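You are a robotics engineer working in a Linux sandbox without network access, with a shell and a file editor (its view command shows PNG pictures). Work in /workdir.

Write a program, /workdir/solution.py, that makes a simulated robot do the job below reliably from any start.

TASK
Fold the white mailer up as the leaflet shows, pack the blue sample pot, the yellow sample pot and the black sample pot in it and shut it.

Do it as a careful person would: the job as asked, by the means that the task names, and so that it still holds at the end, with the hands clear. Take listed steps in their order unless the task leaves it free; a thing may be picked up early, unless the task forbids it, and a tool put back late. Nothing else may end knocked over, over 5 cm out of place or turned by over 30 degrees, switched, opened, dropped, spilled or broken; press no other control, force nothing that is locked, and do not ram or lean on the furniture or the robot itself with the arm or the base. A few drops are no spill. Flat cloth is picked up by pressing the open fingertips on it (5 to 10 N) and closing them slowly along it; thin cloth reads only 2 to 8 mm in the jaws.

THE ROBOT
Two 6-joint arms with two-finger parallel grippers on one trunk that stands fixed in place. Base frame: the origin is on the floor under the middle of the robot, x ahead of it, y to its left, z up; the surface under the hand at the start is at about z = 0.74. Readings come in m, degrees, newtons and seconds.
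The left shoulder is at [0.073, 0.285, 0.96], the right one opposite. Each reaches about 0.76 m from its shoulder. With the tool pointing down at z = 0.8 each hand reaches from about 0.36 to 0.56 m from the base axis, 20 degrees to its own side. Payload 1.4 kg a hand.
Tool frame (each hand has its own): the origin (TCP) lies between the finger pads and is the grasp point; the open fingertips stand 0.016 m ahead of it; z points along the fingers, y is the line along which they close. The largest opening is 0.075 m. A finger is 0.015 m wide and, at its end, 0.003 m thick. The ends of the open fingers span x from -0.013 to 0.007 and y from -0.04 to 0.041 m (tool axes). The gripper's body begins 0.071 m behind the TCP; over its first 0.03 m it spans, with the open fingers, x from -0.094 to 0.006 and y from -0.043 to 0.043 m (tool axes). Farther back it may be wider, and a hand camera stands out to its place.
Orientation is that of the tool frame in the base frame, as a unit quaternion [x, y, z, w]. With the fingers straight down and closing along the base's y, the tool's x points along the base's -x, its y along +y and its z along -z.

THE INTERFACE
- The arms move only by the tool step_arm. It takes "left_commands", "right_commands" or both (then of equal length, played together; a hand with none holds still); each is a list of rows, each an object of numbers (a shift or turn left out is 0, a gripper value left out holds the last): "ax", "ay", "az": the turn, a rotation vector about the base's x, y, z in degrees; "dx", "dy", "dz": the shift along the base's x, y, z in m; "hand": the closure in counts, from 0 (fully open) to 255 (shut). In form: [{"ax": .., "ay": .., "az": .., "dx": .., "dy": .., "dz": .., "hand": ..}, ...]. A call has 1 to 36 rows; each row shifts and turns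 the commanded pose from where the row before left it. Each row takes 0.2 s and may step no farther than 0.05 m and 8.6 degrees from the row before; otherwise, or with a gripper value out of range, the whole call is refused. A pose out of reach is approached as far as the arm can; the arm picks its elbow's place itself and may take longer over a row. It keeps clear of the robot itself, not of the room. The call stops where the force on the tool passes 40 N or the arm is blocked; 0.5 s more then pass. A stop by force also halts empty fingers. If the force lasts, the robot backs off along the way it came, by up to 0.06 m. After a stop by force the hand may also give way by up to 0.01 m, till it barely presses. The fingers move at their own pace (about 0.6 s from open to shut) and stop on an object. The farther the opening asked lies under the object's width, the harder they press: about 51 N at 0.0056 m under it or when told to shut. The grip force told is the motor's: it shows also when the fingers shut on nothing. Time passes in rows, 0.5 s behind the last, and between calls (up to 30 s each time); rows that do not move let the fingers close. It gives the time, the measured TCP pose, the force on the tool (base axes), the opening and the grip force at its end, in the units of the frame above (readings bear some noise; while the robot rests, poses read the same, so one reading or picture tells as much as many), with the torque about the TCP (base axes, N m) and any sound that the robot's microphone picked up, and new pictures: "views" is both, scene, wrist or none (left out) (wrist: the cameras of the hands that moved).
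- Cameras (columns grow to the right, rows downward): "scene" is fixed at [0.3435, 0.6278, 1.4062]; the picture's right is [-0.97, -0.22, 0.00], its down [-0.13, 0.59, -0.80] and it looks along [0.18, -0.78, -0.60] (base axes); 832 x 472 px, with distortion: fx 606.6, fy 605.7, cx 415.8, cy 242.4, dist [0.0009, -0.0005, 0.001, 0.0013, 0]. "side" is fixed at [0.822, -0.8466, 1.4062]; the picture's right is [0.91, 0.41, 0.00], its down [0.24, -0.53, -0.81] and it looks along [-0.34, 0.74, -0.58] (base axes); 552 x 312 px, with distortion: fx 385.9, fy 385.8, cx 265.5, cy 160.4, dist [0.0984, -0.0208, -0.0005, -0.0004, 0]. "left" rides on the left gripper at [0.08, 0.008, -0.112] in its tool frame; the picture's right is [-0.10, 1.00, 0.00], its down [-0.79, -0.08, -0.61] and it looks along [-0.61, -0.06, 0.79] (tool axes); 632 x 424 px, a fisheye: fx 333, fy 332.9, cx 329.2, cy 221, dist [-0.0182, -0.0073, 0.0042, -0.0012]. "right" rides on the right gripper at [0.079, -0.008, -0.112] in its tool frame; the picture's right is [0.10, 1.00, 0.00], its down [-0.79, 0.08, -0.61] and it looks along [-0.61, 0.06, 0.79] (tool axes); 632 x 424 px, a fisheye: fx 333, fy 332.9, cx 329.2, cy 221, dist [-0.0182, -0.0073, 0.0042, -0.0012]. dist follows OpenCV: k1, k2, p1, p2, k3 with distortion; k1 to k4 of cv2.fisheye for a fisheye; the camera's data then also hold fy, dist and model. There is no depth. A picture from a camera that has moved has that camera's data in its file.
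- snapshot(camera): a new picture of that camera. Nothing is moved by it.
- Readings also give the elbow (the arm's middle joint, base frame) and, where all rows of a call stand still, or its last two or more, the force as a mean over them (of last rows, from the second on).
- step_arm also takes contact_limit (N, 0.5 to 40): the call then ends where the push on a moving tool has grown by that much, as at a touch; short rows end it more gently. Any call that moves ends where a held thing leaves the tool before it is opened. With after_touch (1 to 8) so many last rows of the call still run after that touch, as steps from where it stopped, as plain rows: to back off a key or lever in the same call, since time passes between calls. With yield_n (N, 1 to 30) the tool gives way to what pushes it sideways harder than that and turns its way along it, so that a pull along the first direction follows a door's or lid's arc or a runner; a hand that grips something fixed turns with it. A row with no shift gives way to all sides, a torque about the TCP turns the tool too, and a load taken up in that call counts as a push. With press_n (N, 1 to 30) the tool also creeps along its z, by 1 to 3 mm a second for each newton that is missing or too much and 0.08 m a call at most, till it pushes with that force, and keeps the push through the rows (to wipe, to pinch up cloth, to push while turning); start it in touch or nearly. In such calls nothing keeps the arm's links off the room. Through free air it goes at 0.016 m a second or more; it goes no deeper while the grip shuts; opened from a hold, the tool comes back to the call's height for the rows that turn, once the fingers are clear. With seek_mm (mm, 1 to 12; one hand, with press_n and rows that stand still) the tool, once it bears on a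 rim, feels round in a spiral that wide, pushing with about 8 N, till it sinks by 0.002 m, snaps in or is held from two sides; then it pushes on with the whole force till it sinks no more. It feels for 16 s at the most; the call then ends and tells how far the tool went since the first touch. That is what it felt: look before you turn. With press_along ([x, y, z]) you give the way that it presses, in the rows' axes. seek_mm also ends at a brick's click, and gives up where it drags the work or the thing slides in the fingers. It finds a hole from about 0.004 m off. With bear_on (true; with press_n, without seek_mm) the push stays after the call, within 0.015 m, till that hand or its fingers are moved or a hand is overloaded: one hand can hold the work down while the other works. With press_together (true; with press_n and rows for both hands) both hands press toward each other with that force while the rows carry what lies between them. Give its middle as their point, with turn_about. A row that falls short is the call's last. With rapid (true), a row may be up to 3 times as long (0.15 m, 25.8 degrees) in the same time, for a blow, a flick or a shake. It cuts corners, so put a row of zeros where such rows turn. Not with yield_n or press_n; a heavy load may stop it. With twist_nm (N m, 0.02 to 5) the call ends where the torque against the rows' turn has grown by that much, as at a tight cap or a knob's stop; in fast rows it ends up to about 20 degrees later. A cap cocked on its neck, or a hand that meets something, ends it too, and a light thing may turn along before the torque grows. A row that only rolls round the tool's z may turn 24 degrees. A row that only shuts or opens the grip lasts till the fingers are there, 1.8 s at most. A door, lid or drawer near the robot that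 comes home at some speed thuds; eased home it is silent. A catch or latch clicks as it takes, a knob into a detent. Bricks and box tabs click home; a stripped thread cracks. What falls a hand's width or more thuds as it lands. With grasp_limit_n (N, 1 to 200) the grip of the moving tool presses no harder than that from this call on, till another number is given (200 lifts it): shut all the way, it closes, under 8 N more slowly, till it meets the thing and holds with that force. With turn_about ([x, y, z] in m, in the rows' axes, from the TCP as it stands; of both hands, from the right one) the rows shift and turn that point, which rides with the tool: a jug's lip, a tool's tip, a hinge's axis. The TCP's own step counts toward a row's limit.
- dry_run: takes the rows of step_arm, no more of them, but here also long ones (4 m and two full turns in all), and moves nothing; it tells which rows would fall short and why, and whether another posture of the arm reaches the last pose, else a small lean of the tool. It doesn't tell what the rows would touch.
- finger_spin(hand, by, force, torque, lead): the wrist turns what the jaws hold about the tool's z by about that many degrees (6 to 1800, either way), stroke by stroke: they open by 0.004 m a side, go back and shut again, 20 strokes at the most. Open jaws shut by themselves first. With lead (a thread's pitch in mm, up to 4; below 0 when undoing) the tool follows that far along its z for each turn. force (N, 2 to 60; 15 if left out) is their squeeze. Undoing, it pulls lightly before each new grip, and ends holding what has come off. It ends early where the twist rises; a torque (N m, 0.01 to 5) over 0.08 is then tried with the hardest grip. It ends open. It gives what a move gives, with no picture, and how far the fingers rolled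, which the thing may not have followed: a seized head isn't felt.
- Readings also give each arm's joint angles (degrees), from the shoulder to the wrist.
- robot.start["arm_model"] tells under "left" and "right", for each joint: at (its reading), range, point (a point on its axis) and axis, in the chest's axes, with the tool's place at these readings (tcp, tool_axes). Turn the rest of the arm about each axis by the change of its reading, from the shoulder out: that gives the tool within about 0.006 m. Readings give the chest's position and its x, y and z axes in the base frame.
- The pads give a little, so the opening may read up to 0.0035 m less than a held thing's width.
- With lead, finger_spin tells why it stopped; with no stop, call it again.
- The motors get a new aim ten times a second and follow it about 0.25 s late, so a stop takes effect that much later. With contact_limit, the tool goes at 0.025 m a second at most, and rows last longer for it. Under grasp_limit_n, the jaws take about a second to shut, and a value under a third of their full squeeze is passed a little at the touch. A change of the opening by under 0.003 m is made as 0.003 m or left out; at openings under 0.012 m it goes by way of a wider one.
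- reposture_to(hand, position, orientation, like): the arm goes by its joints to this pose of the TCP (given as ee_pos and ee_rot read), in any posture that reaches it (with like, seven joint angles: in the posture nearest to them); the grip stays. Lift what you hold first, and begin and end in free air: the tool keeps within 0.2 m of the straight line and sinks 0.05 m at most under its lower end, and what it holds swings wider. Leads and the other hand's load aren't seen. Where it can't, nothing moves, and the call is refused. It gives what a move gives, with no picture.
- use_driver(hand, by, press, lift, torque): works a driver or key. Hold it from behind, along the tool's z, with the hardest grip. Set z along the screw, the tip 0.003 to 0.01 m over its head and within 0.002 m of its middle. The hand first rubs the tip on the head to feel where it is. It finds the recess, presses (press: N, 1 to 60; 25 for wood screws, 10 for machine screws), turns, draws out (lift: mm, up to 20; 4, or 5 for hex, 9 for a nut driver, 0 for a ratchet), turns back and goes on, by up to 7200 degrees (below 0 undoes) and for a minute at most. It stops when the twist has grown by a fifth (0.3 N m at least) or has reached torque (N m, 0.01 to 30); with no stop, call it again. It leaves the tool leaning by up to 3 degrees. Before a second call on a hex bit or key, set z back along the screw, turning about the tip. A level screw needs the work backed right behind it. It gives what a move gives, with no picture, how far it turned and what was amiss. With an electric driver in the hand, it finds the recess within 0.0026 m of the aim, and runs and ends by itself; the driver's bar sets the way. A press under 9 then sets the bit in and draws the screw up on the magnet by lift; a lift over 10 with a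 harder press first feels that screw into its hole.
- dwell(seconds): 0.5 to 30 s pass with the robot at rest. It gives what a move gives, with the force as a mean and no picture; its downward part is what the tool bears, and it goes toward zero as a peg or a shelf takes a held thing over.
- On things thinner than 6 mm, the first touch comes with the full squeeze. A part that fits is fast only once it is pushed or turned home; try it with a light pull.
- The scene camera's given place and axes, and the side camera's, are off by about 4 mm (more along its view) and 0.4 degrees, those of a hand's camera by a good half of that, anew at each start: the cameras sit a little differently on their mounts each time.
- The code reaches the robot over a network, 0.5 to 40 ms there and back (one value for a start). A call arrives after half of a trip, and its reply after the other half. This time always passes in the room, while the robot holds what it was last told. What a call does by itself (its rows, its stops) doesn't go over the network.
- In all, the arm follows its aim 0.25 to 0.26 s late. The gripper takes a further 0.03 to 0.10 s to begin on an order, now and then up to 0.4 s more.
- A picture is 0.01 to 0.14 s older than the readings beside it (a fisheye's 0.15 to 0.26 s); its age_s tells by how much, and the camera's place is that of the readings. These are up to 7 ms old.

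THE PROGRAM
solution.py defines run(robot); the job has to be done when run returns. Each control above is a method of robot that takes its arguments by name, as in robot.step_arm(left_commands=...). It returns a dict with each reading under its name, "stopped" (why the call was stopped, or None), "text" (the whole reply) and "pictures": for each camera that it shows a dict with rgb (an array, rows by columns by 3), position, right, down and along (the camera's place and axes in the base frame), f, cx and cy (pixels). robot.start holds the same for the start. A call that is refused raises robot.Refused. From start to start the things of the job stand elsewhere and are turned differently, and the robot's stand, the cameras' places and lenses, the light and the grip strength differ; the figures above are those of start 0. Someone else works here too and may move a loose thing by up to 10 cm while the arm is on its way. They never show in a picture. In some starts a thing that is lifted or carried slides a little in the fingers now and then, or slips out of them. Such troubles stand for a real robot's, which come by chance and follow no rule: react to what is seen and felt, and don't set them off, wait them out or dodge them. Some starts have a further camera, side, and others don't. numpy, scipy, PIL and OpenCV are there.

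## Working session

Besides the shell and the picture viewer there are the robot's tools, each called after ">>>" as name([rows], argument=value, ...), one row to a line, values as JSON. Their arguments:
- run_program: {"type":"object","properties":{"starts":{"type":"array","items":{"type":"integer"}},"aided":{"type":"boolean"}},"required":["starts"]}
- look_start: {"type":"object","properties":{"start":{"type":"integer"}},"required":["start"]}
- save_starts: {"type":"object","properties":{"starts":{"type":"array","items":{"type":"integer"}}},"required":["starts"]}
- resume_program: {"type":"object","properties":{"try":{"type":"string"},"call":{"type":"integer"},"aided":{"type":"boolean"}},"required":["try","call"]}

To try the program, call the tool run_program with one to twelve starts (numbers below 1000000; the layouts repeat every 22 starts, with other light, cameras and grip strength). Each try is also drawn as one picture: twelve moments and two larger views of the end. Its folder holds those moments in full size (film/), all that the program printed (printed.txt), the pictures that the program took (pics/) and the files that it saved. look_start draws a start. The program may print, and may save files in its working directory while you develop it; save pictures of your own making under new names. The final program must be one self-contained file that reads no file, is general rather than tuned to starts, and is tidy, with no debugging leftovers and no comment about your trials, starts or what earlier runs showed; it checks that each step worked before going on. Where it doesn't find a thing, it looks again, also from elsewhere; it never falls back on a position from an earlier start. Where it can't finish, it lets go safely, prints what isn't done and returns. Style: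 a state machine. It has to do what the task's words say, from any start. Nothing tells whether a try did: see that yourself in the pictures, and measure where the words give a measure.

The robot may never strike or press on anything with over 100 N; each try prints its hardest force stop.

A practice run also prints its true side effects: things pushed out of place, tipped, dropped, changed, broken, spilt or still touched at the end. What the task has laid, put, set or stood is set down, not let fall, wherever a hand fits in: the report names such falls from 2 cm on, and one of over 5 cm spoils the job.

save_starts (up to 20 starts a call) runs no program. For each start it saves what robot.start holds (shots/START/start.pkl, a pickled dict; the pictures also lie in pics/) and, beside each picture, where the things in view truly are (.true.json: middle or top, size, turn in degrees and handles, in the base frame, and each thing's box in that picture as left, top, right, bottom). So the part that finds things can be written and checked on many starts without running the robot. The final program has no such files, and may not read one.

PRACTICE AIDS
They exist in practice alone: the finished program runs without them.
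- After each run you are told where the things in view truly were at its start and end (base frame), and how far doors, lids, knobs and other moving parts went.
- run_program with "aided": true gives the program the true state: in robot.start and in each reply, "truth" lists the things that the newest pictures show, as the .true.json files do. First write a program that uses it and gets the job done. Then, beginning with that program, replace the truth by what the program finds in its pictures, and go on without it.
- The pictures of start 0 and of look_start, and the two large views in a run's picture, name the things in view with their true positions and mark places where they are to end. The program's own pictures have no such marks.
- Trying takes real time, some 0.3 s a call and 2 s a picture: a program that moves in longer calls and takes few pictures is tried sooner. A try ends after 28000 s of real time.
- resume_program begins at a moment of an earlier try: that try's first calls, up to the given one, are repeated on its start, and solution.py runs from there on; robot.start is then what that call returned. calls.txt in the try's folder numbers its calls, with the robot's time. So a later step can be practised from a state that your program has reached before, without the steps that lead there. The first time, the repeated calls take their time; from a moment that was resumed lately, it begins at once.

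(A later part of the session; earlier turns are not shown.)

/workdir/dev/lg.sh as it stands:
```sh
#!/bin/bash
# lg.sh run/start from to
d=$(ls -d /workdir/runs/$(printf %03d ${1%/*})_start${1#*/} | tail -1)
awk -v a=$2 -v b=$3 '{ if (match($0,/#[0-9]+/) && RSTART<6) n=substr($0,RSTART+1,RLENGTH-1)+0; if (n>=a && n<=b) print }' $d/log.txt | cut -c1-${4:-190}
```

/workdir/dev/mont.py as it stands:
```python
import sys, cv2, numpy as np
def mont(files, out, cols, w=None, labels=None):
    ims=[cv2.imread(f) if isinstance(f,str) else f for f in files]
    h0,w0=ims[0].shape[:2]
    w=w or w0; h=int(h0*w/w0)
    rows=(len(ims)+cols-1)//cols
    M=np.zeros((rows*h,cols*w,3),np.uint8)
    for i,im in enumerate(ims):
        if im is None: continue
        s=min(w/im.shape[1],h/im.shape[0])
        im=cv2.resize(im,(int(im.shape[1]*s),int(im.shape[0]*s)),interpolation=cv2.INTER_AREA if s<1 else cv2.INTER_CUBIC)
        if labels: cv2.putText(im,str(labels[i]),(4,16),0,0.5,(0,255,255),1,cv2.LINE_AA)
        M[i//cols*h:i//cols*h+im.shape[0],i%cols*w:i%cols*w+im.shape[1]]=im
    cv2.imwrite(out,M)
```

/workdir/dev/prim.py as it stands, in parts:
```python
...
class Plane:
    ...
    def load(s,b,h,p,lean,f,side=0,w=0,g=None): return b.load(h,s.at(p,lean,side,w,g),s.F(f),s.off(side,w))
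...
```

```bash
cd /workdir; dev/lg.sh 85/6 420 466 230; echo; grep -n "== " runs/085_start3/log.txt | tail -5; dev/lg.sh 85/3 440 520 230 | tail -48
```

```text
   #420 r(46 -67 128) o(89 70 -1.6) e(-8 -5 -7) F(0 -2 1) w44.6
   #421 r(57 -62 127) o(87 70 -1.5) e(2 -10 -4) F(-1 -4 1) w14.5
   #422 r(59 -59 126) o(88 70 -1.1) e(0 -10 -4) F(-1 -3 1) w5.9
   #423 r(59 -59 127) o(88 70 -1.2) e(0 -10 -4) F(-2 -4 1) w5.9
   #424 r(54 -59 126) o(88 69 -1.8) e(-4 -0 -0) F(2 -1 1) w5.0
   #425 r(51 -63 125) o(89 70 -1.9) e(-3 -0 -3) F(-1 1 0) w14.2
   #426 r(51 -65 126) o(89 70 -1.9) e(-3 -1 -3) F(-1 0 0) w4.6
   #427 r(49 -64 126) o(90 70 -2.5) e(-1 0 1) F(1 1 0) w4.6
   #428 l(55 145 146) o(-92 55 0.6) e(-0 -1 -2) F(-2 -2 -2) w26.1
   #429 l(-95 141 191) o(-56 28 -0.4) e(1 0 1) F(-3 2 -3) w74.9
  #431 look (383 5 -6) moved(1 1 -2) sup 0.76 err[-1.5 -0.  -0.2] lwt 89/80 rwt 88/81 riw 89/98
#431 t=753 real=1024 == tuck_in right
   #432 l(-92 345 160) o(5 15 -0.5) e(0 -2 0) F(-5 -2 -2) w74.9
      true [-1.5 -0.  -0.2] 0 l 2 tf 0 lW 104 rW 172
   #434 r(122 9 128) o(111 70 -0.4) e(-6 -4 1) F(-10 -1 1) w4.3
      true [46.7 45.7 17.8] 1 l 0 tf 0 lW 104 rW 172
   #436 r(72 -5 96) o(113 65 -58.6) e(-5 -2 -0) F(2 -1 3) w4.3
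      true [50.2 50.1 17.5] 0 l 57 tf 0 lW 103 rW 172
   #438 l(-64 -14 150) o(-1 9 0.0) e(1 1 -1) F(6 -7 2) w0.0
      true [-1.7 -0.2 -1. ] 0 l 57 tf 0 lW 103 rW 172
   #440 l(-72 -14 136) o(-0 15 -0.6) e(1 -1 13) F(1 -2 7) w0.0 r(2 -60 94) o(96 64 -58.8) e(-5 -1 -2) F(-1 -1 0) w4.3
      true [-1.7 -0.2 -0.8] 0 l 58 tf 13 lW 103 rW 172
   #442 l(-63 -14 93) o(-1 40 0.5) e(-14 0 2) F(-3 -3 5) w0.0 r(1 -61 93) o(96 64 -59.7) e(13 -11 5) F(3 -1 -0) w4.3
      true [-1.7 -0.2 -0.8] 0 l 60 tf 88 lW 103 rW 172
   #444 l(-49 -17 86) o(-1 50 -0.3) e(-20 -0 -10) F(-6 -0 2) w0.0 r(2 -62 94) o(95 65 -59.3) e(18 -13 9) F(3 0 1) w4.3
      true [-0.7 -0.4 -1.6] 0 l 59 tf 115 lW 103 rW 172
   #446 l(-49 -16 85) o(-1 49 0.4) e(-23 1 -14) F(-8 5 -0) w0.0 r(2 -62 94) o(95 65 -59.3) e(18 -13 9) F(3 -2 1) w4.3
      true [-0.7 -0.4 -1.6] 0 l 59 tf 115 lW 103 rW 172
   #448 l(-48 -17 72) o(-1 50 -0.2) e(-20 2 -13) F(-4 -0 2) w0.0 r(2 -64 84) o(97 62 -70.3) e(23 -15 11) F(4 1 2) w4.3
      true [ 6.2 -1.9 -2.8] 0 l 69 tf 115 lW 103 rW 172
   #450 l(-76 -15 80) o(-1 49 0.2) e(-0 -1 -1) F(1 -1 0) w0.0 r(1 -61 84) o(98 60 -71.7) e(-1 -2 -0) F(4 1 -4) w4.3
      true [ 5.  -2.6 -2.8] 0 l 70 tf 103 lW 103 rW 172
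#451 t=774 real=1066 == shut_lid right
   #452 l(-27 1 106) o(-0 15 -0.4) e(1 1 4) F(-2 3 0) w0.0
      true [ 3.9 -1.6 -1. ] 0 l 70 tf 103 lW 103 rW 172
   #454 r(-27 -148 83) o(93 51 -71.3) e(-6 0 -5) F(1 1 -1) w15.2
      true [-18.4 -74.8  -4.9] 0 l 68 tf 103 lW 103 rW 125
   #456 l(-35 3 75) o(-0 15 -0.1) e(13 -10 35) F(-4 6 12) w0.0
      true [-16.1 -73.2  -3.3] 0 l 68? tf 103? lW 103 rW 153
   #459 l(-35 4 132) o(-0 15 0.5) e(1 3 -4) F(0 1 -1) w0.0
      true [-15.9 -72.2  -3.3] 0 l 78 tf 99 lW 103 rW 124
#460 t=792 real=1095 == check right
   #462 l(-57 161 191) o(-71 28 -0.1) e(0 1 0) F(1 -0 -0) w74.9 r(-118 -131 186) o(51 27 -0.3) e(-7 -2 -4) F(-1 0 -0) w74.9
  #465 look (433 -18 2) moved(-20 -64 -9) sup 0.86 err[-1.2 -1.  -0.5] l 77/78 tf 88/99 lwt 90/80 rwt 90/81 riw 89/98
   #466 l(-92 380 161) o(-2 15 -0.5) e(-1 -1 1) F(-5 -2 -2) w74.9 r(-117 -340 155) o(-1 14 -0.1) e(-4 -0 -5) F(-1 1 -2) w74.9
STUCK check the lid does not stay shut

432:#511 t=881 real=1120 == pack_pots left
435:#514 t=883 real=1124 == fold_wings left
471:#549 t=952 real=1247 == tuck_in left
492:#569 t=974 real=1288 == shut_lid left
501:#578 t=992 real=1313 == check left
   #471 r(-26 -91 110) o(0 20 -0.6) e(-2 -1 -0) F(-1 0 -1) w0.0
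   #472 r(-42 -349 162) o(1 15 -0.8) e(-1 -3 2) F(1 0 0) w75.1
   #473 l(-28 87 81) o(-1 41 0.0) e(-1 -0 -4) F(2 -2 -1) w34.8
#473 t=815 real=1053 == pack_pots left
   #474 l(-91 147 185) o(-59 27 0.0) e(-3 1 -4) F(1 -2 0) w74.8 r(-84 -152 191) o(61 27 -0.1) e(-1 -3 1) F(0 -0 2) w75.1
  #476 look (380 -17 -1) moved(2 -2 -0) sup 0.72 err[-0.9 -0.1 -0.4] liw 89/98 rbe 90/96
   #477 l(-59 375 156) o(0 14 -0.1) e(-2 -1 -4) F(1 0 -0) w74.8 r(-45 -342 162) o(2 15 0.2) e(-2 1 2) F(-3 1 -2) w75.1
   #478 l(122 438 71) o(17 41 -0.1) e(-4 -0 -2) F(-2 1 1) w74.8
   #480 l(143 443 7) o(17 41 -0.1) e(-1 0 0) F(-0 -1 1) w74.8
   #481 l(143 444 6) o(17 41 0.1) e(-1 1 -1) F(-0 0 -0) w41.8
   #482 l(13 230 83) o(3 41 -0.0) e(-3 0 -5) F(2 -1 -2) w41.8
   #483 l(18 32 37) o(3 41 0.0) e(-4 2 -2) F(1 -0 1) w41.8
   #484 l(23 30 8) o(4 41 0.1) e(-3 1 -0) F(-2 2 3) w41.8
   #485 l(-4 29 106) o(3 41 -0.3) e(-0 -1 -4) F(4 -3 -1) w49.7
#485 t=836 real=1075 == pack_pots left
   #486 l(-89 147 184) o(-59 27 -0.1) e(-1 1 -6) F(2 -2 -0) w74.8 r(-87 -153 189) o(61 27 0.1) e(-5 -3 -1) F(-1 -1 -1) w75.1
  #488 look (380 -17 -1) moved(0 0 -0) sup 0.74 err[-1.4 -0.3 -0.3] liw 82/98
  ORACLE ['liw'] 
   #489 l(-61 375 156) o(1 14 -0.2) e(-3 -0 -4) F(-1 -2 1) w74.8 r(-47 -342 160) o(2 15 0.0) e(-3 2 0) F(-4 3 -2) w75.1
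   #490 r(139 -396 76) o(-15 42 -0.4) e(-4 1 2) F(-2 -0 -0) w75.1
   #492 r(164 -399 11) o(-15 42 -0.4) e(-1 -0 4) F(-4 -0 2) w75.1
   #493 r(165 -399 12) o(-15 42 -0.4) e(1 0 4) F(-5 -0 0) w41.6
   #494 r(16 -232 87) o(-4 41 -0.0) e(-0 -1 -1) F(1 1 -2) w41.6
   #495 r(21 -30 41) o(-4 41 -0.1) e(-1 -1 1) F(-1 -1 2) w41.6
   #496 r(24 -31 13) o(-4 42 -0.0) e(-2 -1 4) F(-4 -3 3) w41.6
   #497 r(-4 -28 111) o(-4 42 0.1) e(-0 1 1) F(1 0 -2) w49.7
#497 t=858 real=1097 == pack_pots left
   #498 l(-93 148 185) o(-59 27 -0.3) e(-4 2 -5) F(-1 1 0) w74.8 r(-84 -150 190) o(61 28 -0.3) e(-2 -1 -0) F(-2 -0 -1) w74.5
  #500 look (380 -18 -1) moved(-0 -2 -0) sup 0.76 err[-1.2  1.3 -0.1] liw 92/98
   #501 l(-64 376 157) o(1 14 -0.2) e(-5 -1 -3) F(-5 -2 -2) w74.8 r(-45 -342 162) o(2 15 0.1) e(-3 1 2) F(-3 1 -0) w74.5
   #502 r(81 -451 75) o(-24 20 -0.1) e(-1 1 2) F(-1 1 -0) w74.5
   #504 r(120 -422 75) o(-19 20 -0.1) e(-1 -1 2) F(-7 2 2) w74.5
   #506 r(143 -429 11) o(-19 20 -0.2) e(0 -1 5) F(0 1 2) w74.5
   #507 r(143 -428 9) o(-19 20 -0.3) e(0 -1 3) F(4 -2 0) w41.6
   #508 r(-32 -229 85) o(-0 20 -0.4) e(-2 1 -2) F(4 -0 -1) w41.6
   #509 r(-26 -1 44) o(-0 19 -0.1) e(-1 -1 4) F(-0 -0 0) w41.6
   #510 r(-23 -1 10) o(-0 19 -0.2) e(-3 -1 2) F(-2 -1 1) w41.6
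   #511 r(-50 2 109) o(0 20 0.1) e(0 1 0) F(4 4 -1) w49.4
#511 t=881 real=1120 == pack_pots left
   #512 l(-93 148 187) o(-59 27 -0.2) e(-4 2 -2) F(-1 0 0) w74.8 r(-83 -148 190) o(61 28 -0.4) e(-1 1 -0) F(0 -1 -0) w74.5
  #514 look (379 -18 -1) moved(-0 1 0) sup 0.77 err[-0.9  0.6 -0.2] lwt 87/81 liw 87/98
#514 t=883 real=1124 == fold_wings left
   #515 l(-92 148 187) o(-59 27 -0.1) e(-3 2 -2) F(-0 -0 -0) w74.8 r(-83 -149 190) o(61 28 -0.4) e(-1 0 -0) F(0 0 0) w74.5
  #517 look (380 -18 -1) moved(0 0 0) sup 0.78 err[-1.1  0.4 -0.3] l -3/0 lW 1/1 lwt 88/81 liw 81/98 rW 1/1 riw 86/92
  ORACLE ['liw'] 
   #518 l(-60 376 158) o(1 14 -0.3) e(-2 0 -2) F(-4 -2 -2) w74.8 r(-44 -343 161) o(2 15 -0.2) e(-1 1 1) F(2 0 -0) w74.5
   #519 r(59 -65 133) o(89 72 1.2) e(-2 -1 0) F(3 -1 -1) w30.5
   #520 r(59 -65 133) o(89 72 0.8) e(-2 -1 0) F(1 -0 -0) w2.2
```

```bash
cd /workdir; python3 dev/sv.py 85/4 436-446 -c 3 -w 552 -k side
```

```text
[]Traceback (most recent call last):
  File "/workdir/dev/sv.py", line 35, in <module>
    print(lab); mont(ims,'/workdir/dev/m1.png',a.c,a.w,lab)
                ~~~~^^^^^^^^^^^^^^^^^^^^^^^^^^^^^^^^^^^^^^^
  File "/workdir/dev/mont.py", line 4, in mont
    h0,w0=ims[0].shape[:2]
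          ~~~^^^
IndexError: list index out of range
```

```bash
cd /workdir; dev/lg.sh 85/3 549 590 230; cat dev/sv.py; python3 -c "
import pickle
S=pickle.load(open('runs/085_start4/shots2.pkl','rb'))
print([(s['n'],s['cam']) for s in S[-22:]])"; ls runs/085_start4 runs/085_start4/film
```

```text
  #549 look (378 -23 -4) moved(3 -4 -2) sup 0.74 err[-1.8  4.8 -0.3] lwt 89/81 riw 87/92
  ORACLE [] pose
#549 t=952 real=1247 == tuck_in left
   #550 l(-79 372 158) o(4 14 -0.1) e(-4 -2 -2) F(-2 -1 -2) w74.8
      true [ 1.   0.1 -0.2] 0 l 0 tf 0 lW 104 rW 172
   #552 r(135 32 132) o(108 72 1.1) e(-1 -3 0) F(-11 0 -1) w4.6
      true [60.6 68.2 15. ] 1 l -1 tf 0 lW 104 rW 172
   #554 r(78 17 102) o(110 69 -55.9) e(-1 -2 1) F(1 -1 3) w4.6
      true [61.3 71.3 14.7] 0 l 54 tf 0 lW 103 rW 172
   #556 l(-65 -12 151) o(-0 9 -0.3) e(0 3 1) F(3 -3 3) w0.0
      true [ 1.7 -1.9 -1.4] 0 l 54 tf 6 lW 103 rW 172
   #558 l(-72 -12 134) o(-1 15 -0.0) e(1 0 11) F(2 -0 6) w0.0 r(3 -59 100) o(94 68 -56.0) e(-2 -2 -2) F(-1 -1 -2) w4.6
      true [ 1.4 -2.9 -1.2] 0 l 56 tf 28 lW 103 rW 172
   #560 l(-56 -12 96) o(0 40 0.5) e(-12 1 1) F(-3 -1 5) w0.0 r(1 -59 99) o(95 67 -57.1) e(16 -12 5) F(3 -2 -2) w4.6
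      true [ 1.4 -2.9 -1.2] 0 l 57 tf 98 lW 103 rW 172
   #562 l(-45 -18 93) o(0 50 -1.2) e(-18 -1 -7) F(-4 -1 3) w0.0 r(4 -58 101) o(94 68 -56.1) e(23 -13 9) F(9 -1 -1) w4.6
      true [ 4.8 -1.6 -1.6] 0 l 56 tf 113 lW 103 rW 172
   #564 l(-44 -16 90) o(-0 50 -0.6) e(-21 1 -11) F(-6 1 0) w0.0 r(4 -58 101) o(94 68 -56.0) e(23 -13 9) F(5 0 0) w4.6
      true [ 4.8 -1.6 -2.1] 0 l 56 tf 115 lW 103 rW 172
   #566 l(-47 -16 73) o(-0 49 -0.1) e(-21 2 -13) F(-5 -0 1) w0.0 r(-1 -59 91) o(95 66 -67.4) e(25 -14 12) F(6 -1 2) w4.6
      true [ 6.8 -2.  -2.4] 1 l 66 tf 115 lW 103 rW 172
   #568 l(-78 -13 76) o(-0 49 0.6) e(-2 2 -6) F(-0 3 -3) w0.0 r(-1 -59 90) o(95 66 -68.9) e(-0 -2 1) F(0 0 1) w4.6
      true [ 5.8 -1.8 -2.3] 1 l 67 tf 104 lW 103 rW 172
#569 t=974 real=1288 == shut_lid left
   #570 l(-30 1 105) o(-0 15 -0.2) e(-0 1 4) F(1 -2 1) w0.0
      true [ 3.5 -0.2 -1. ] 1 l 67 tf 104 lW 103 rW 172
   #572 r(-23 -146 88) o(89 57 -69.0) e(-2 3 -1) F(1 0 -5) w14.6
      true [-13.3 -74.3  -4.3] 0 l 66 tf 104 lW 103 rW 132
   #574 l(-39 6 61) o(-0 14 1.0) e(10 -7 19) F(1 1 8) w0.0
      true [ -3.5 -66.1   1.8] 0 l 91 tf 104? lW 103 rW 103
   #577 l(-38 4 129) o(-0 14 0.5) e(-2 3 -7) F(0 0 -5) w0.0
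      true [ -3.5 -66.1   1.8] 0 l 91 tf 89 lW 103 rW 103
#578 t=992 real=1313 == check left
   #580 l(-56 162 188) o(-71 27 0.2) e(0 1 -1) F(1 -1 -0) w75.1 r(-116 -128 193) o(49 28 -0.3) e(-4 0 3) F(-4 -2 -2) w75.1
  #583 look (450 -15 12) moved(-4 -64 2) sup 0.79 err[-0.8 -2.3  0.1] l 91/91 lwt 87/81 riw 87/93
   #584 l(-39 392 157) o(-13 14 0.1) e(-3 -0 -2) F(-1 -1 0) w75.1 r(-193 -307 161) o(-12 15 -0.2) e(-2 3 1) F(-1 2 1) w75.1
DONE
#584 t=1006 real=1327 end
"sv.py RUN n0[-n1] ... [-t true|fit|model|none] : montage of saved shots"
import sys,pickle,glob
import numpy as np
exec(open('/workdir/src/p1_geometry.py').read()+open('/workdir/src/p2_vision.py').read())
np.set_printoptions(precision=1,suppress=True,linewidth=200)
sys.path.insert(0,'/workdir/dev')
from mont import mont
def rundir(r):
    n,_,s=r.partition('/'); return sorted(glob.glob(f'/workdir/runs/{int(n):03d}_start{s or "*"}'))[-1]
def shots(r): return pickle.load(open(rundir(r)+'/shots2.pkl','rb'))
def pic(s):
    L=dict(s['lens'],rgb=cv2.imdecode(s['lens']['rgb'],1)); return Picture(L,Frame(*s['pose']),s['pivot'],s['spread'],s['obstacles'])
def ml(t): return t and Mailer(Frame(t[0],t[1]),t[2])
def overlay(p,m,reach=2):
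    im=p.lens['rgb'][...,::-1].copy()
    if m is None: return im
    P,pan,g,f=p.measure(m,reach)
    for q,x in zip(p.project(P),f): cv2.circle(im,tuple((q*16).astype(int)),16,(0,255,0) if abs(x)<1.5 else (0,0,255),-1,cv2.LINE_AA,4)
    return im
if __name__=='__main__':
    import argparse
    a=argparse.ArgumentParser(); a.add_argument('run'); a.add_argument('ns',nargs='*'); a.add_argument('-t',default='none'); a.add_argument('-c',type=int,default=2); a.add_argument('-w',type=int,default=632); a.add_argument('-k',default=''); a.add_argument('-z',default='')
    a=a.parse_args(); S=shots(a.run); R=[[int(v) for v in (n.split('-')*2)[:2]] for n in a.ns]
    ims=[];lab=[]
    for i,s in enumerate(S):
        if any(l<=s['n']<=h for l,h in R) and (not a.k or s['cam'] in a.k.split(',')):
            p=pic(s); m=None
            if a.t=='fit': m=ml(next((x['fit'] for x in S[i:i+10] if 'fit' in x),None))
            elif a.t!='none': m=ml(s[a.t])
            im=overlay(p,m)
            if a.z:
                M=ml(s['model']); z=[float(v) for v in a.z.split(',')]; c=p.project(M.pose@np.array(z[:3])); w=z[3]
                im=cv2.getRectSubPix(im,(int(w),int(w*.7)),tuple(map(float,c)))
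            ims.append(im); lab.append(f"{s['n']} {s['cam']}")
    print(lab); mont(ims,'/workdir/dev/m1.png',a.c,a.w,lab)
[(383, 'right'), (385, 'left'), (386, 'right'), (417, 'left'), (418, 'right'), (420, 'scene'), (422, 'scene'), (424, 'scene'), (426, 'scene'), (428, 'scene'), (430, 'scene'), (432, 'scene'), (434, 'scene'), (436, 'scene'), (438, 'scene'), (440, 'scene'), (442, 'scene'), (444, 'scene'), (447, 'scene'), (450, 'left'), (451, 'right'), (452, 'scene')]
runs/085_start4:
calls.txt
film
film.png
log.txt
pics
printed.txt
shots2.pkl
solution.py
states.pkl

runs/085_start4/film:
00_0s.png
01_51s.png
02_104s.png
03_149s.png
04_226s.png
05_357s.png
06_562s.png
07_700s.png
08_770s.png
09_778s.png
10_787s.png
11_820s.png
```

```bash
cd /workdir; python3 dev/sv.py 85/4 432-447 -c 3 -w 600 -k scene -z 0,-30,70,300
```

```text
['432 scene', '434 scene', '436 scene', '438 scene', '440 scene', '442 scene', '444 scene', '447 scene']
```

View /workdir/dev/m1.png

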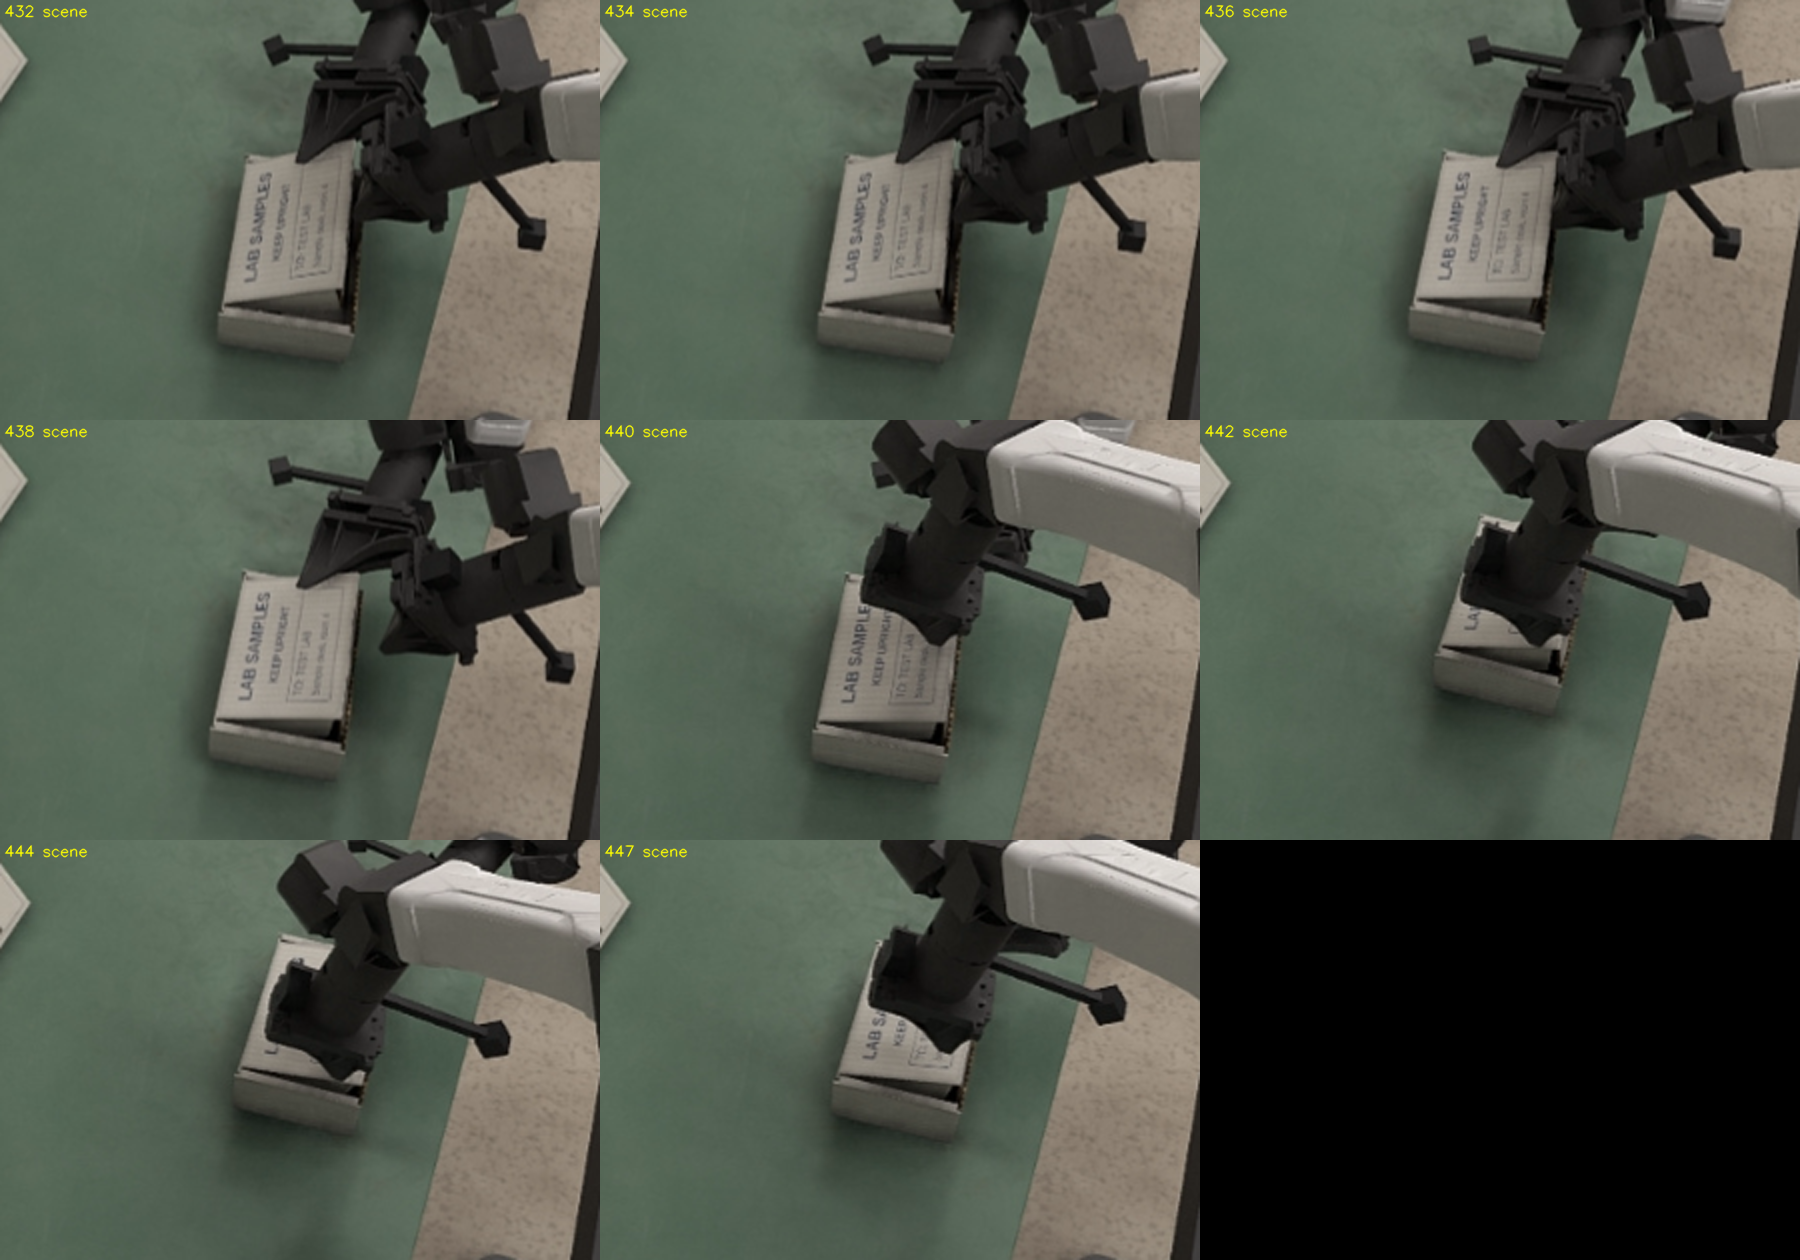

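```bash
cd /workdir; cat dev/shape.py | head -40; sed -n 1,80p dev/fake2.py; cat dev/ed.py; cat dev/st.py
```

```text
"convex pieces of the arm, for offline planning"
import numpy as np
from scipy.spatial import ConvexHull, cKDTree
from lib import *
def boxv(x,y,z): return np.array([(a,b,c) for a in x for b in y for c in z],float)
def cyl(a,b,r,n=12):
    a,b=np.array(a,float),np.array(b,float); d=(b-a)/np.linalg.norm(b-a); u=np.cross(d,[.3,.5,.8]); u/=np.linalg.norm(u); v=np.cross(d,u)
    t=np.arange(n)*2*np.pi/n; ring=r*(np.outer(np.cos(t),u)+np.outer(np.sin(t),v)); return np.vstack([a+ring,b+ring])
SEC=[(17,-7,4,2.5),(-8,-27,5,6.5),(-40,-55,6,20),(-50,-72,6,24),(-58,-94,6,24),(-70,-94,6,24)]
def hand(w,side):
    out=[]
    for s in(1,-1):
        S=[boxv((x0,x1),(s*w*500,s*(w*500+t)),(z,)) for z,x0,x1,t in SEC]
        out+=[np.vstack(S[:2]),np.vstack(S[1:3]),np.vstack(S[2:4]),np.vstack(S[3:])]
    cy=8 if side=='left' else -8
    out+=[boxv((-94,6),(-43,43),(-100,-70)),cyl((-42.6,0,-100),(-42.6,0,-200),29),boxv((-15,80),(-5,5),(-126,-116)),boxv((-12,12),(-12,12),(-12,12))@ry(-38).T+(89,cy,-121)]
    return [o/1000 for o in out]
def arm(K,q,w,side):
    p,R,P,A=K.fk(q,True); out=[o@R.T+p for o in hand(w,side)]
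    c=p+R@[-.0426,0,-.168]; d=P[4]-c; d=A[4]*np.sign(d@A[4])
    out+=[cyl(c+d*.035,c+d*.098,.033),cyl(P[3]-A[3]*.036,P[3]+A[3]*.036,.034),cyl(P[3],c+d*.02,.025)]
    f=P[3]-P[2]; f/=np.linalg.norm(f); up=np.cross(A[2],f); up*=np.sign(up[2])
    out+=[cyl(P[2]+up*.058,P[3],.032),cyl(P[1],P[2],.036),cyl(P[2]-A[2]*.045,P[2]+A[2]*.045,.045)]
    return out
def gjk(A,B):
    "distance of two convex vertex sets (Frank-Wolfe with exact simplex solve)"
    from scipy.optimize import nnls
    v=A.mean(0)-B.mean(0); W=[]
    for it in range(25):
        w=A[np.argmin(A@v)]-B[np.argmax(B@v)]
        if W and v@v-v@w<1e-8: break
        W.append(w); M=np.array(W); l,_=nnls(np.vstack([M.T,np.ones(len(W))]),np.array([0,0,0,1.])); l/=l.sum(); v=l@M; W=[x for x,k in zip(W,l) if k>0]
        if v@v<1e-10: return 0.
    return np.linalg.norm(v)
def dist(As,Bs,far=.06):
    ca=np.array([a.mean(0) for a in As]); cb=np.array([a.mean(0) for a in Bs]); ra=np.array([np.linalg.norm(a-c,axis=1).max() for a,c in zip(As,ca)]); rb=np.array([np.linalg.norm(a-c,axis=1).max() for a,c in zip(Bs,cb)])
    L=np.linalg.norm(ca[:,None]-cb[None],axis=-1)-ra[:,None]-rb[None]; best=(far,None,None)
    for k in np.argsort(L.ravel()):
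        i,j=divmod(k,len(Bs))
        if L[i,j]>best[0]: break
"offline reach and collision check of solution.py: fake2.py START [states to list touches for]"
import sys; sys.path.insert(0,'/workdir/dev')
import lib, json, glob, os, pickle, numpy as np
from shape import arm,dist,boxv
from scipy.spatial.transform import Rotation as Rot
BODY=[boxv((-.2,.13),(-.42,.42),(.82,.92))]
G={}; exec(compile(open('/workdir/solution.py').read(),'solution.py','exec'),G); globals().update({k:v for k,v in G.items() if not k.startswith('__')})
SHOW=sys.argv[2].split(',') if len(sys.argv)>2 else []
class Fake:
    Refused=ValueError
    def __init__(s,i):
        s.start=pickle.load(open(f'/workdir/shots/{i}/start.pkl','rb')); T={}
        for f in glob.glob(f'/workdir/shots/{i}/pics/*.true.json'):
            for t in json.load(open(f))['things']: T[t['name']]=t
        s.T=T; s.r=dict(s.start); s.k={h:lib.Kin(s.start,h) for h in HANDS}; s.n=0; s.t=0
    def step_arm(s,**kw):
        s.n+=1; r=s.r=dict(s.r,stopped=None,text=''); bad={}; hit={}; j=_D['job']
        P={h:[np.array(r[h+'_ee_pos']),Rot.from_quat(r[h+'_ee_rot']).as_matrix(),np.radians(np.array(r[h+'_joint angles'])[lib.J])] for h in s.k}
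        n=max(len(kw.get(h+'_commands',[])) for h in s.k); s.t+=.5+.2*n; r['time_s']=s.t
        def low(k,v,lim,*a):
            if v<lim and v<bad.get(k,(99,))[0]: bad[k]=(round(v),)+a
        if j.state in SHOW: Pn={k:(F@np.array([(x,y,z) for z in(0,3) for x,y in PANELS[k].outline]))/1000 for k,F in j.mailer.frames().items()}
        for i in range(n):
            for h in s.k:
                rows=kw.get(h+'_commands')
                if not rows: continue
                row=rows[i]; p,R,q=P[h]; d=np.array([row.get(k,0) for k in('dx','dy','dz')]); w=np.array([row.get(k,0) for k in('ax','ay','az')])
                if np.linalg.norm(d)>.05 or np.linalg.norm(w)>8.6: bad['step']=(0,d,w)
                p=p+d; R=lib.rv(np.radians(w))@R
                if 'hand' in row: r[h+'_gripper_width']=max(.075*(1-row['hand']/255),.041 if kw.get('grasp_limit_n')==25 else .002)
                q,e,m=s.k[h].ik(p,R,q); P[h]=[p,R,q]; low('reach '+h,m-e*1000,3,i,np.degrees(q).round(),p.round(3))
            if i%2==(n-1)%2 or j.state in SHOW:
                S={h:arm(s.k[h],P[h][2],r[h+'_gripper_width'],h) for h in s.k}
                for h in S:
                    low('body '+h,dist(S[h][:13],BODY,.02)[0]*1000,10,i)
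                    low('table '+h,min(x[:,2].min() for x in S[h][8:])*1000-740,-11 if 'ear' in j.state or 'front' in j.state else 15,i)
                    if j.state in SHOW and h+'_commands' in kw:
                        for k in Pn:
                            d=dist(S[h],[Pn[k]],.006)
                            if d[1] is not None: e=hit.setdefault(h[0]+':'+_ab(k),[i,set(),9]); e[1].add(d[1]); e[2]=min(e[2],d[0]*1000)
                d=dist(*S.values(),.02); low('hh',d[0]*1000,10,i,d[1:])
        for h in s.k:
            p,R,q=P[h]; r[h+'_ee_pos']=p; r[h+'_ee_rot']=Rot.from_matrix(R).as_quat(); r[h+'_joint angles']=np.insert(np.degrees(q),2,0)
        if j.state=='latch_side': r['text']='heard: click'
        f=sys._getframe()
        while f and not(f.f_code.co_filename=='solution.py' and f.f_code.co_qualname.startswith('Job.') and f.f_code.co_name!='carry'): f=f.f_back
        w=f'#{s.n}/{n} {j.state[:9]}.{f.f_code.co_name}:{f.f_lineno}'
        if hit: print(w,*[f'{k}@{v[0]}{sorted(v[1])}{v[2]:.0f}' for k,v in hit.items()],file=sys.stderr)
        if bad: print(w,bad,file=sys.stderr)
        return r
    def snapshot(s,camera): s.n+=1; return s.start
    def dwell(s,seconds): s.n+=1; s.t+=seconds; return s.r
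os.makedirs('/tmp/fake',exist_ok=True); os.chdir('/tmp/fake')
F=Fake(int(sys.argv[1])); m=F.T['white mailer']; M0=Mailer(on_table(*np.array(m['centre'][:2])*1000,m['yaw']+90))
pots={c:np.array(F.T[c+' sample pot']['centre'][:2])*1000 for c in POTS}; inbox=[]
G['search']=lambda p,m,*a:M0
G['refine']=lambda p,m,*a:(m,np.zeros((1,6)),[np.eye(6)*1e-6]); G['scan']=lambda p,m,*a:m; G['support']=lambda *a:(1,999)
def fp(pics,c,pts,pitch,allowed=True):
    if pts.shape[0]<125: return pots[c],float(c in inbox)
    F.c=c; return pots[c],1.
G['find_pot']=fp
oc=Job.carry
def carry(s,h,*w):
    oc(s,h,*w); pots[F.c]=(s.bot.pose(h)@GRASP)[:2]
    if s.state=='pack_pots' and F.c not in inbox: inbox.append(F.c)
Job.carry=carry
ot=Table.__init__
def ti(s,p,m,k): ot(s,[Picture(c,Frame(np.array(c['position'])*1000,np.array([c['right'],c['down'],c['along']]).T),0,0,[]) for c in F.start['pictures'].values()],m,pots.values()); s.far=max(s.far,660)
Table.__init__=ti
so=sys.stdout; G['run'](F); L=open('log.txt').read()
if 'Traceback' in L: print(L[L.index('Traceback'):])
class Ed:
    def __init__(s,f='p4_job'): s.f=f'/workdir/src/{f}.py'; s.s=open(s.f).read()
    def __enter__(s): return s
    def __exit__(s,t,*a):
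        if t is None: open(s.f,'w').write(s.s)
    def r(s,a,b,n=1):
        assert s.s.count(a)==n,(s.s.count(a),a); s.s=s.s.replace(a,b)
    def span(s,name):
        import re
        m=re.search(rf'^( *)def {name}\(',s.s,re.M); i=m.start(); ind=len(m[1])
        e=re.search(rf'\n\n+ {{0,{ind}}}[^ \n]',s.s[i:]); return i,(i+e.start()+1 if e else len(s.s))
    def d(s,name,text):
        i,j=s.span(name); s.s=s.s[:i]+text.lstrip('\n')+s.s[j:] if text else s.s[:i]+s.s[j+1:]
    def before(s,name,text):
        i,j=s.span(name); s.s=s.s[:i]+text.lstrip('\n')+'\n'+s.s[i:]
    def between(s,a,b,text):
        assert s.s.count(a)==1,(s.s.count(a),a); i=s.s.index(a); j=s.s.index(b,i); s.s=s.s[:i]+text+s.s[j:]
import sys,pickle,glob,numpy as np
exec(''.join(open(f).read() for f in sorted(glob.glob('/workdir/src/p*.py'))))
np.set_printoptions(precision=1,suppress=True,linewidth=200)
def fat(o):
    if type(o) is dict and '__c' in o: x=object.__new__(globals()[o['__c']]); x.__dict__.update(fat(o['d'])); return x
    if type(o) is dict: return {k:fat(v) for k,v in o.items()}
    if type(o) in(list,tuple): return type(o)(map(fat,o))
    return o
def rundir(r):
    n,_,s=r.partition('/'); return sorted(glob.glob(f'/workdir/runs/{int(n):03d}_start{s or "*"}'))[-1]
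def jobs(r):
    S=pickle.load(open(rundir(r)+'/states.pkl','rb')); out={}
    for n,v in S.items():
        j=object.__new__(Job); j.__dict__.update(fat(pickle.loads(v))[0]); out[n]=j
    return out
```

```bash
cd /workdir; grep -n "== latch_side\|== roll_side" runs/085_start{1,3,4,6,10}/log.txt | head -50; dev/lg.sh 85/4 275 335 170
```

```text
runs/085_start1/log.txt:272:#316 t=560 real=751 == roll_side right
runs/085_start1/log.txt:281:#325 t=578 real=779 == latch_side right
runs/085_start1/log.txt:305:#347 t=621 real=846 == latch_side right
runs/085_start1/log.txt:306:#347 t=621 real=846 == roll_side right
runs/085_start1/log.txt:315:#355 t=633 real=865 == roll_side right
runs/085_start1/log.txt:323:#363 t=650 real=891 == latch_side right
runs/085_start1/log.txt:333:#372 t=667 real=921 == roll_side left
runs/085_start1/log.txt:347:#387 t=694 real=961 == latch_side left
runs/085_start1/log.txt:371:#409 t=735 real=1026 == latch_side left
runs/085_start1/log.txt:372:#409 t=735 real=1026 == roll_side left
runs/085_start1/log.txt:386:#423 t=759 real=1059 == latch_side left
runs/085_start1/log.txt:410:#445 t=800 real=1128 == latch_side left
runs/085_start1/log.txt:411:#445 t=800 real=1128 == roll_side left
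runs/085_start1/log.txt:425:#459 t=824 real=1165 == latch_side left
runs/085_start1/log.txt:449:#481 t=866 real=1229 == latch_side left
runs/085_start1/log.txt:450:#481 t=866 real=1229 == roll_side left
runs/085_start1/log.txt:464:#495 t=891 real=1263 == latch_side left
runs/085_start1/log.txt:488:#517 t=933 real=1325 == latch_side left
runs/085_start1/log.txt:489:#517 t=933 real=1325 == roll_side left
runs/085_start3/log.txt:354:#431 t=733 real=929 == roll_side left
runs/085_start3/log.txt:363:#440 t=752 real=957 == latch_side left
runs/085_start3/log.txt:373:#449 t=770 real=985 == roll_side right
runs/085_start3/log.txt:387:#464 t=797 real=1026 == latch_side right
runs/085_start4/log.txt:255:#298 t=536 real=702 == roll_side left
runs/085_start4/log.txt:264:#307 t=554 real=731 == latch_side left
runs/085_start4/log.txt:278:#320 t=581 real=769 == roll_side right
runs/085_start4/log.txt:292:#335 t=607 real=807 == latch_side right
runs/085_start6/log.txt:250:#306 t=522 real=682 == roll_side right
runs/085_start6/log.txt:259:#315 t=540 real=715 == latch_side right
runs/085_start6/log.txt:269:#324 t=557 real=742 == roll_side left
runs/085_start6/log.txt:283:#339 t=582 real=783 == latch_side left
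runs/085_start10/log.txt:298:#347 t=597 real=772 == roll_side left
runs/085_start10/log.txt:307:#356 t=615 real=803 == latch_side left
runs/085_start10/log.txt:331:#378 t=657 real=870 == latch_side left
runs/085_start10/log.txt:332:#378 t=657 real=870 == roll_side left
runs/085_start10/log.txt:341:#386 t=672 real=889 == roll_side left
runs/085_start10/log.txt:349:#394 t=689 real=915 == latch_side left
runs/085_start10/log.txt:377:#420 t=728 real=972 == latch_side left
runs/085_start10/log.txt:378:#420 t=728 real=972 == roll_side left
runs/085_start10/log.txt:387:#428 t=741 real=987 == roll_side left
runs/085_start10/log.txt:398:#442 t=766 real=1032 == latch_side left
runs/085_start10/log.txt:428:#469 t=800 real=1083 == latch_side left
runs/085_start10/log.txt:429:#469 t=800 real=1083 == roll_side left
runs/085_start10/log.txt:437:#476 t=812 real=1099 == roll_side left
runs/085_start10/log.txt:448:#488 t=831 real=1128 == latch_side left
runs/085_start10/log.txt:480:#518 t=868 real=1176 == latch_side left
runs/085_start10/log.txt:481:#518 t=868 real=1176 == roll_side left
   #275 r(-37 -74 103) o(1 10 20.9) e(1 -6 3) F(-4 -4 -1) w0.0
   #276 r(-37 -64 98) o(0 10 21.1) e(2 -3 7) F(0 -1 4) w0.0
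   #277 r(-37 -56 88) o(1 10 21.0) e(3 3 11) F(-2 -1 4) w0.0
   #278 r(-33 -278 130) o(0 10 30.2) e(2 -0 0) F(3 -2 -1) w0.0
   #279 l(-64 65 37) o(-90 29 -1.4) e(-3 3 -1) F(-1 2 0) w2.6
   #280 r(-58 -279 162) o(-0 15 0.6) e(-1 -2 2) F(1 -2 -1) w74.4
#280 t=503 real=660 == crease_side_flap right
   #281 r(-85 -149 191) o(60 28 -0.0) e(0 -1 1) F(-0 0 -1) w74.4
  #283 look (383 -78 0) moved(-3 5 0) sup 0.93 err[-0.7 -0.9  0.3] row 48/47 rwt 19/18
#283 t=505 real=666 == shift_mailer right
   #284 r(-56 -279 161) o(0 15 0.3) e(-0 2 1) F(-5 3 -3) w74.4
   #285 l(-66 140 37) o(-91 30 -0.8) e(-1 -1 -1) F(1 -0 -0) w2.6
   #286 l(-68 142 107) o(-91 30 -1.2) e(-4 2 -3) F(0 -0 -3) w29.6
#286 t=512 real=673 == raise_back_wall left
   #287 l(-85 147 190) o(-60 28 -1.3) e(-0 -1 -0) F(1 0 0) w74.7 r(-88 -150 190) o(60 28 0.4) e(-2 -2 0) F(-2 -1 -0) w74.4
  #289 look (378 0 0) moved(-2 0 0) sup 0.89 err[-1.2 -0.8 -0.1] bw 0/-0
   #290 r(-48 -358 165) o(1 15 0.6) e(1 1 5) F(-4 2 -2) w74.4
   #291 l(89 86 39) o(-0 1 -1.2) e(1 -4 3) F(0 1 1) w34.8
   #292 l(89 86 39) o(0 1 -1.3) e(1 -4 3) F(-2 1 0) w2.2
   #293 l(55 86 47) o(-1 43 -1.2) e(6 -8 12) F(-0 -0 7) w2.2
   #294 r(61 -94 49) o(-0 -3 -0.0) e(3 -3 4) F(-8 -4 0) w34.4
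   #295 r(59 -92 47) o(0 -3 -0.2) e(2 -1 3) F(0 0 1) w2.2
   #296 l(18 96 99) o(-0 35 -0.3) e(0 4 -3) F(-3 4 -1) w30.3
   #297 l(-49 362 158) o(0 15 -0.6) e(-1 1 -2) F(-5 -2 -3) w75.1
   #298 r(43 -86 29) o(1 43 -0.2) e(42 25 46) F(-4 -3 17) w2.2
#298 t=536 real=702 == roll_side left
   #299 l(-85 149 189) o(-59 28 -1.0) e(-1 1 -1) F(-1 0 0) w75.1
  #301 look (392 -2 4) moved(-0 -2 4) sup 0.76 err[ 0.  -1.7 -0. ] low 45/44
   #302 l(-22 177 64) o(-1 21 -40.9) e(2 -1 2) F(4 2 -0) w0.0
   #303 l(-25 74 95) o(0 20 -30.8) e(-1 3 -3) F(1 2 0) w0.0
   #304 l(-23 79 48) o(-0 20 -2.0) e(7 -16 15) F(-1 1 7) w44.4
   #305 l(-23 76 8) o(-0 20 -2.6) e(8 -10 7) F(1 0 3) w37.4
   #306 l(-21 80 11) o(1 20 -2.3) e(3 -7 -7) F(0 -1 -0) w17.4 ! stopped in row 5 (left hand): the held thing left the tool; the comman
   #307 l(-22 83 15) o(0 20 -1.0) e(2 -4 -3) F(2 -1 -2) w17.4 r(26 -86 29) o(-4 43 0.4) e(46 22 45) F(-5 -1 16) w2.2
#307 t=554 real=731 == latch_side left
   #308 l(-21 84 15) o(1 20 -0.9) e(2 -3 -3) F(1 -1 -0) w12.2
   #309 l(-24 87 10) o(1 19 0.8) e(41 -30 44) F(-1 2 24) w8.9
   #310 l(-23 86 12) o(1 20 0.7) e(1 1 -2) F(2 -0 -0) w8.9
   #311 l(-25 88 25) o(0 20 0.5) e(-1 3 -3) F(1 -0 -3) w14.1
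   #312 l(-24 86 26) o(0 20 0.4) e(-0 1 -2) F(3 -3 -0) w8.9
   #313 l(-26 89 19) o(0 19 1.2) e(44 -32 48) F(-3 1 27) w8.9 ! heard: click, click
   #314 l(-22 87 24) o(1 20 0.4) e(1 1 1) F(0 0 2) w8.9
   #315 l(-23 90 87) o(-0 20 0.9) e(1 3 -3) F(2 -2 -2) w25.9
   #316 l(-22 86 76) o(-0 20 0.7) e(1 2 4) F(-2 3 2) w0.0
   #317 l(-26 89 64) o(-0 19 1.1) e(28 -19 33) F(0 0 15) w0.0
   #318 l(-25 87 109) o(-1 20 0.6) e(-1 1 -1) F(1 -0 -4) w0.0
   #319 l(-35 367 162) o(-4 15 0.8) e(-0 1 2) F(-3 -2 -3) w74.7
   #320 r(-29 -80 77) o(-3 41 -0.1) e(-4 1 -6) F(2 2 -2) w28.1
#320 t=581 real=769 == roll_side right
   #321 l(-76 159 190) o(-64 27 0.4) e(-3 5 0) F(-1 1 0) w74.7 r(-103 -141 182) o(57 26 0.1) e(-6 0 -7) F(-4 -1 -2) w74.7
  #323 look (387 -10 2) moved(-5 -8 -2) sup 0.72 err[-0.3  0.3 -0.3] liw 91/100
   #324 l(23 95 29) o(0 42 0.9) e(-2 4 1) F(-1 1 1) w34.8
   #325 l(25 94 30) o(-0 42 0.7) e(-0 3 2) F(1 -2 0) w8.9
   #326 l(24 93 28) o(-0 41 0.7) e(32 -19 36) F(-4 1 13) w8.9
   #327 r(-95 -143 185) o(58 26 -0.2) e(-4 1 -5) F(1 0 1) w74.7
  #329 look (387 -6 2) moved(-0 4 -0) sup 0.79 err[-0.1 -0.4 -0.1] liw 90/101 row 43/43
   #330 r(-28 -178 58) o(1 19 40.4) e(-4 -1 -4) F(4 -3 -2) w0.0
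   #331 r(-33 -76 90) o(-0 18 29.1) e(-7 -6 -8) F(1 -4 1) w0.0
   #332 r(-32 -83 34) o(1 18 0.2) e(-1 11 1) F(5 3 1) w44.0
   #333 r(-30 -77 3) o(1 18 1.5) e(2 8 3) F(1 0 2) w37.4
   #334 r(-29 -87 5) o(-0 18 0.2) e(-4 1 -13) F(-0 0 0) w17.0 ! stopped in row 5 (right hand): the held thing left the tool; the comma
   #335 l(24 87 28) o(-1 42 0.6) e(32 -20 36) F(-3 3 16) w8.9 r(-28 -88 15) o(-0 19 0.1) e(-3 -0 -3) F(0 1 -1) w17.0
#335 t=607 real=807 == latch_side right
```

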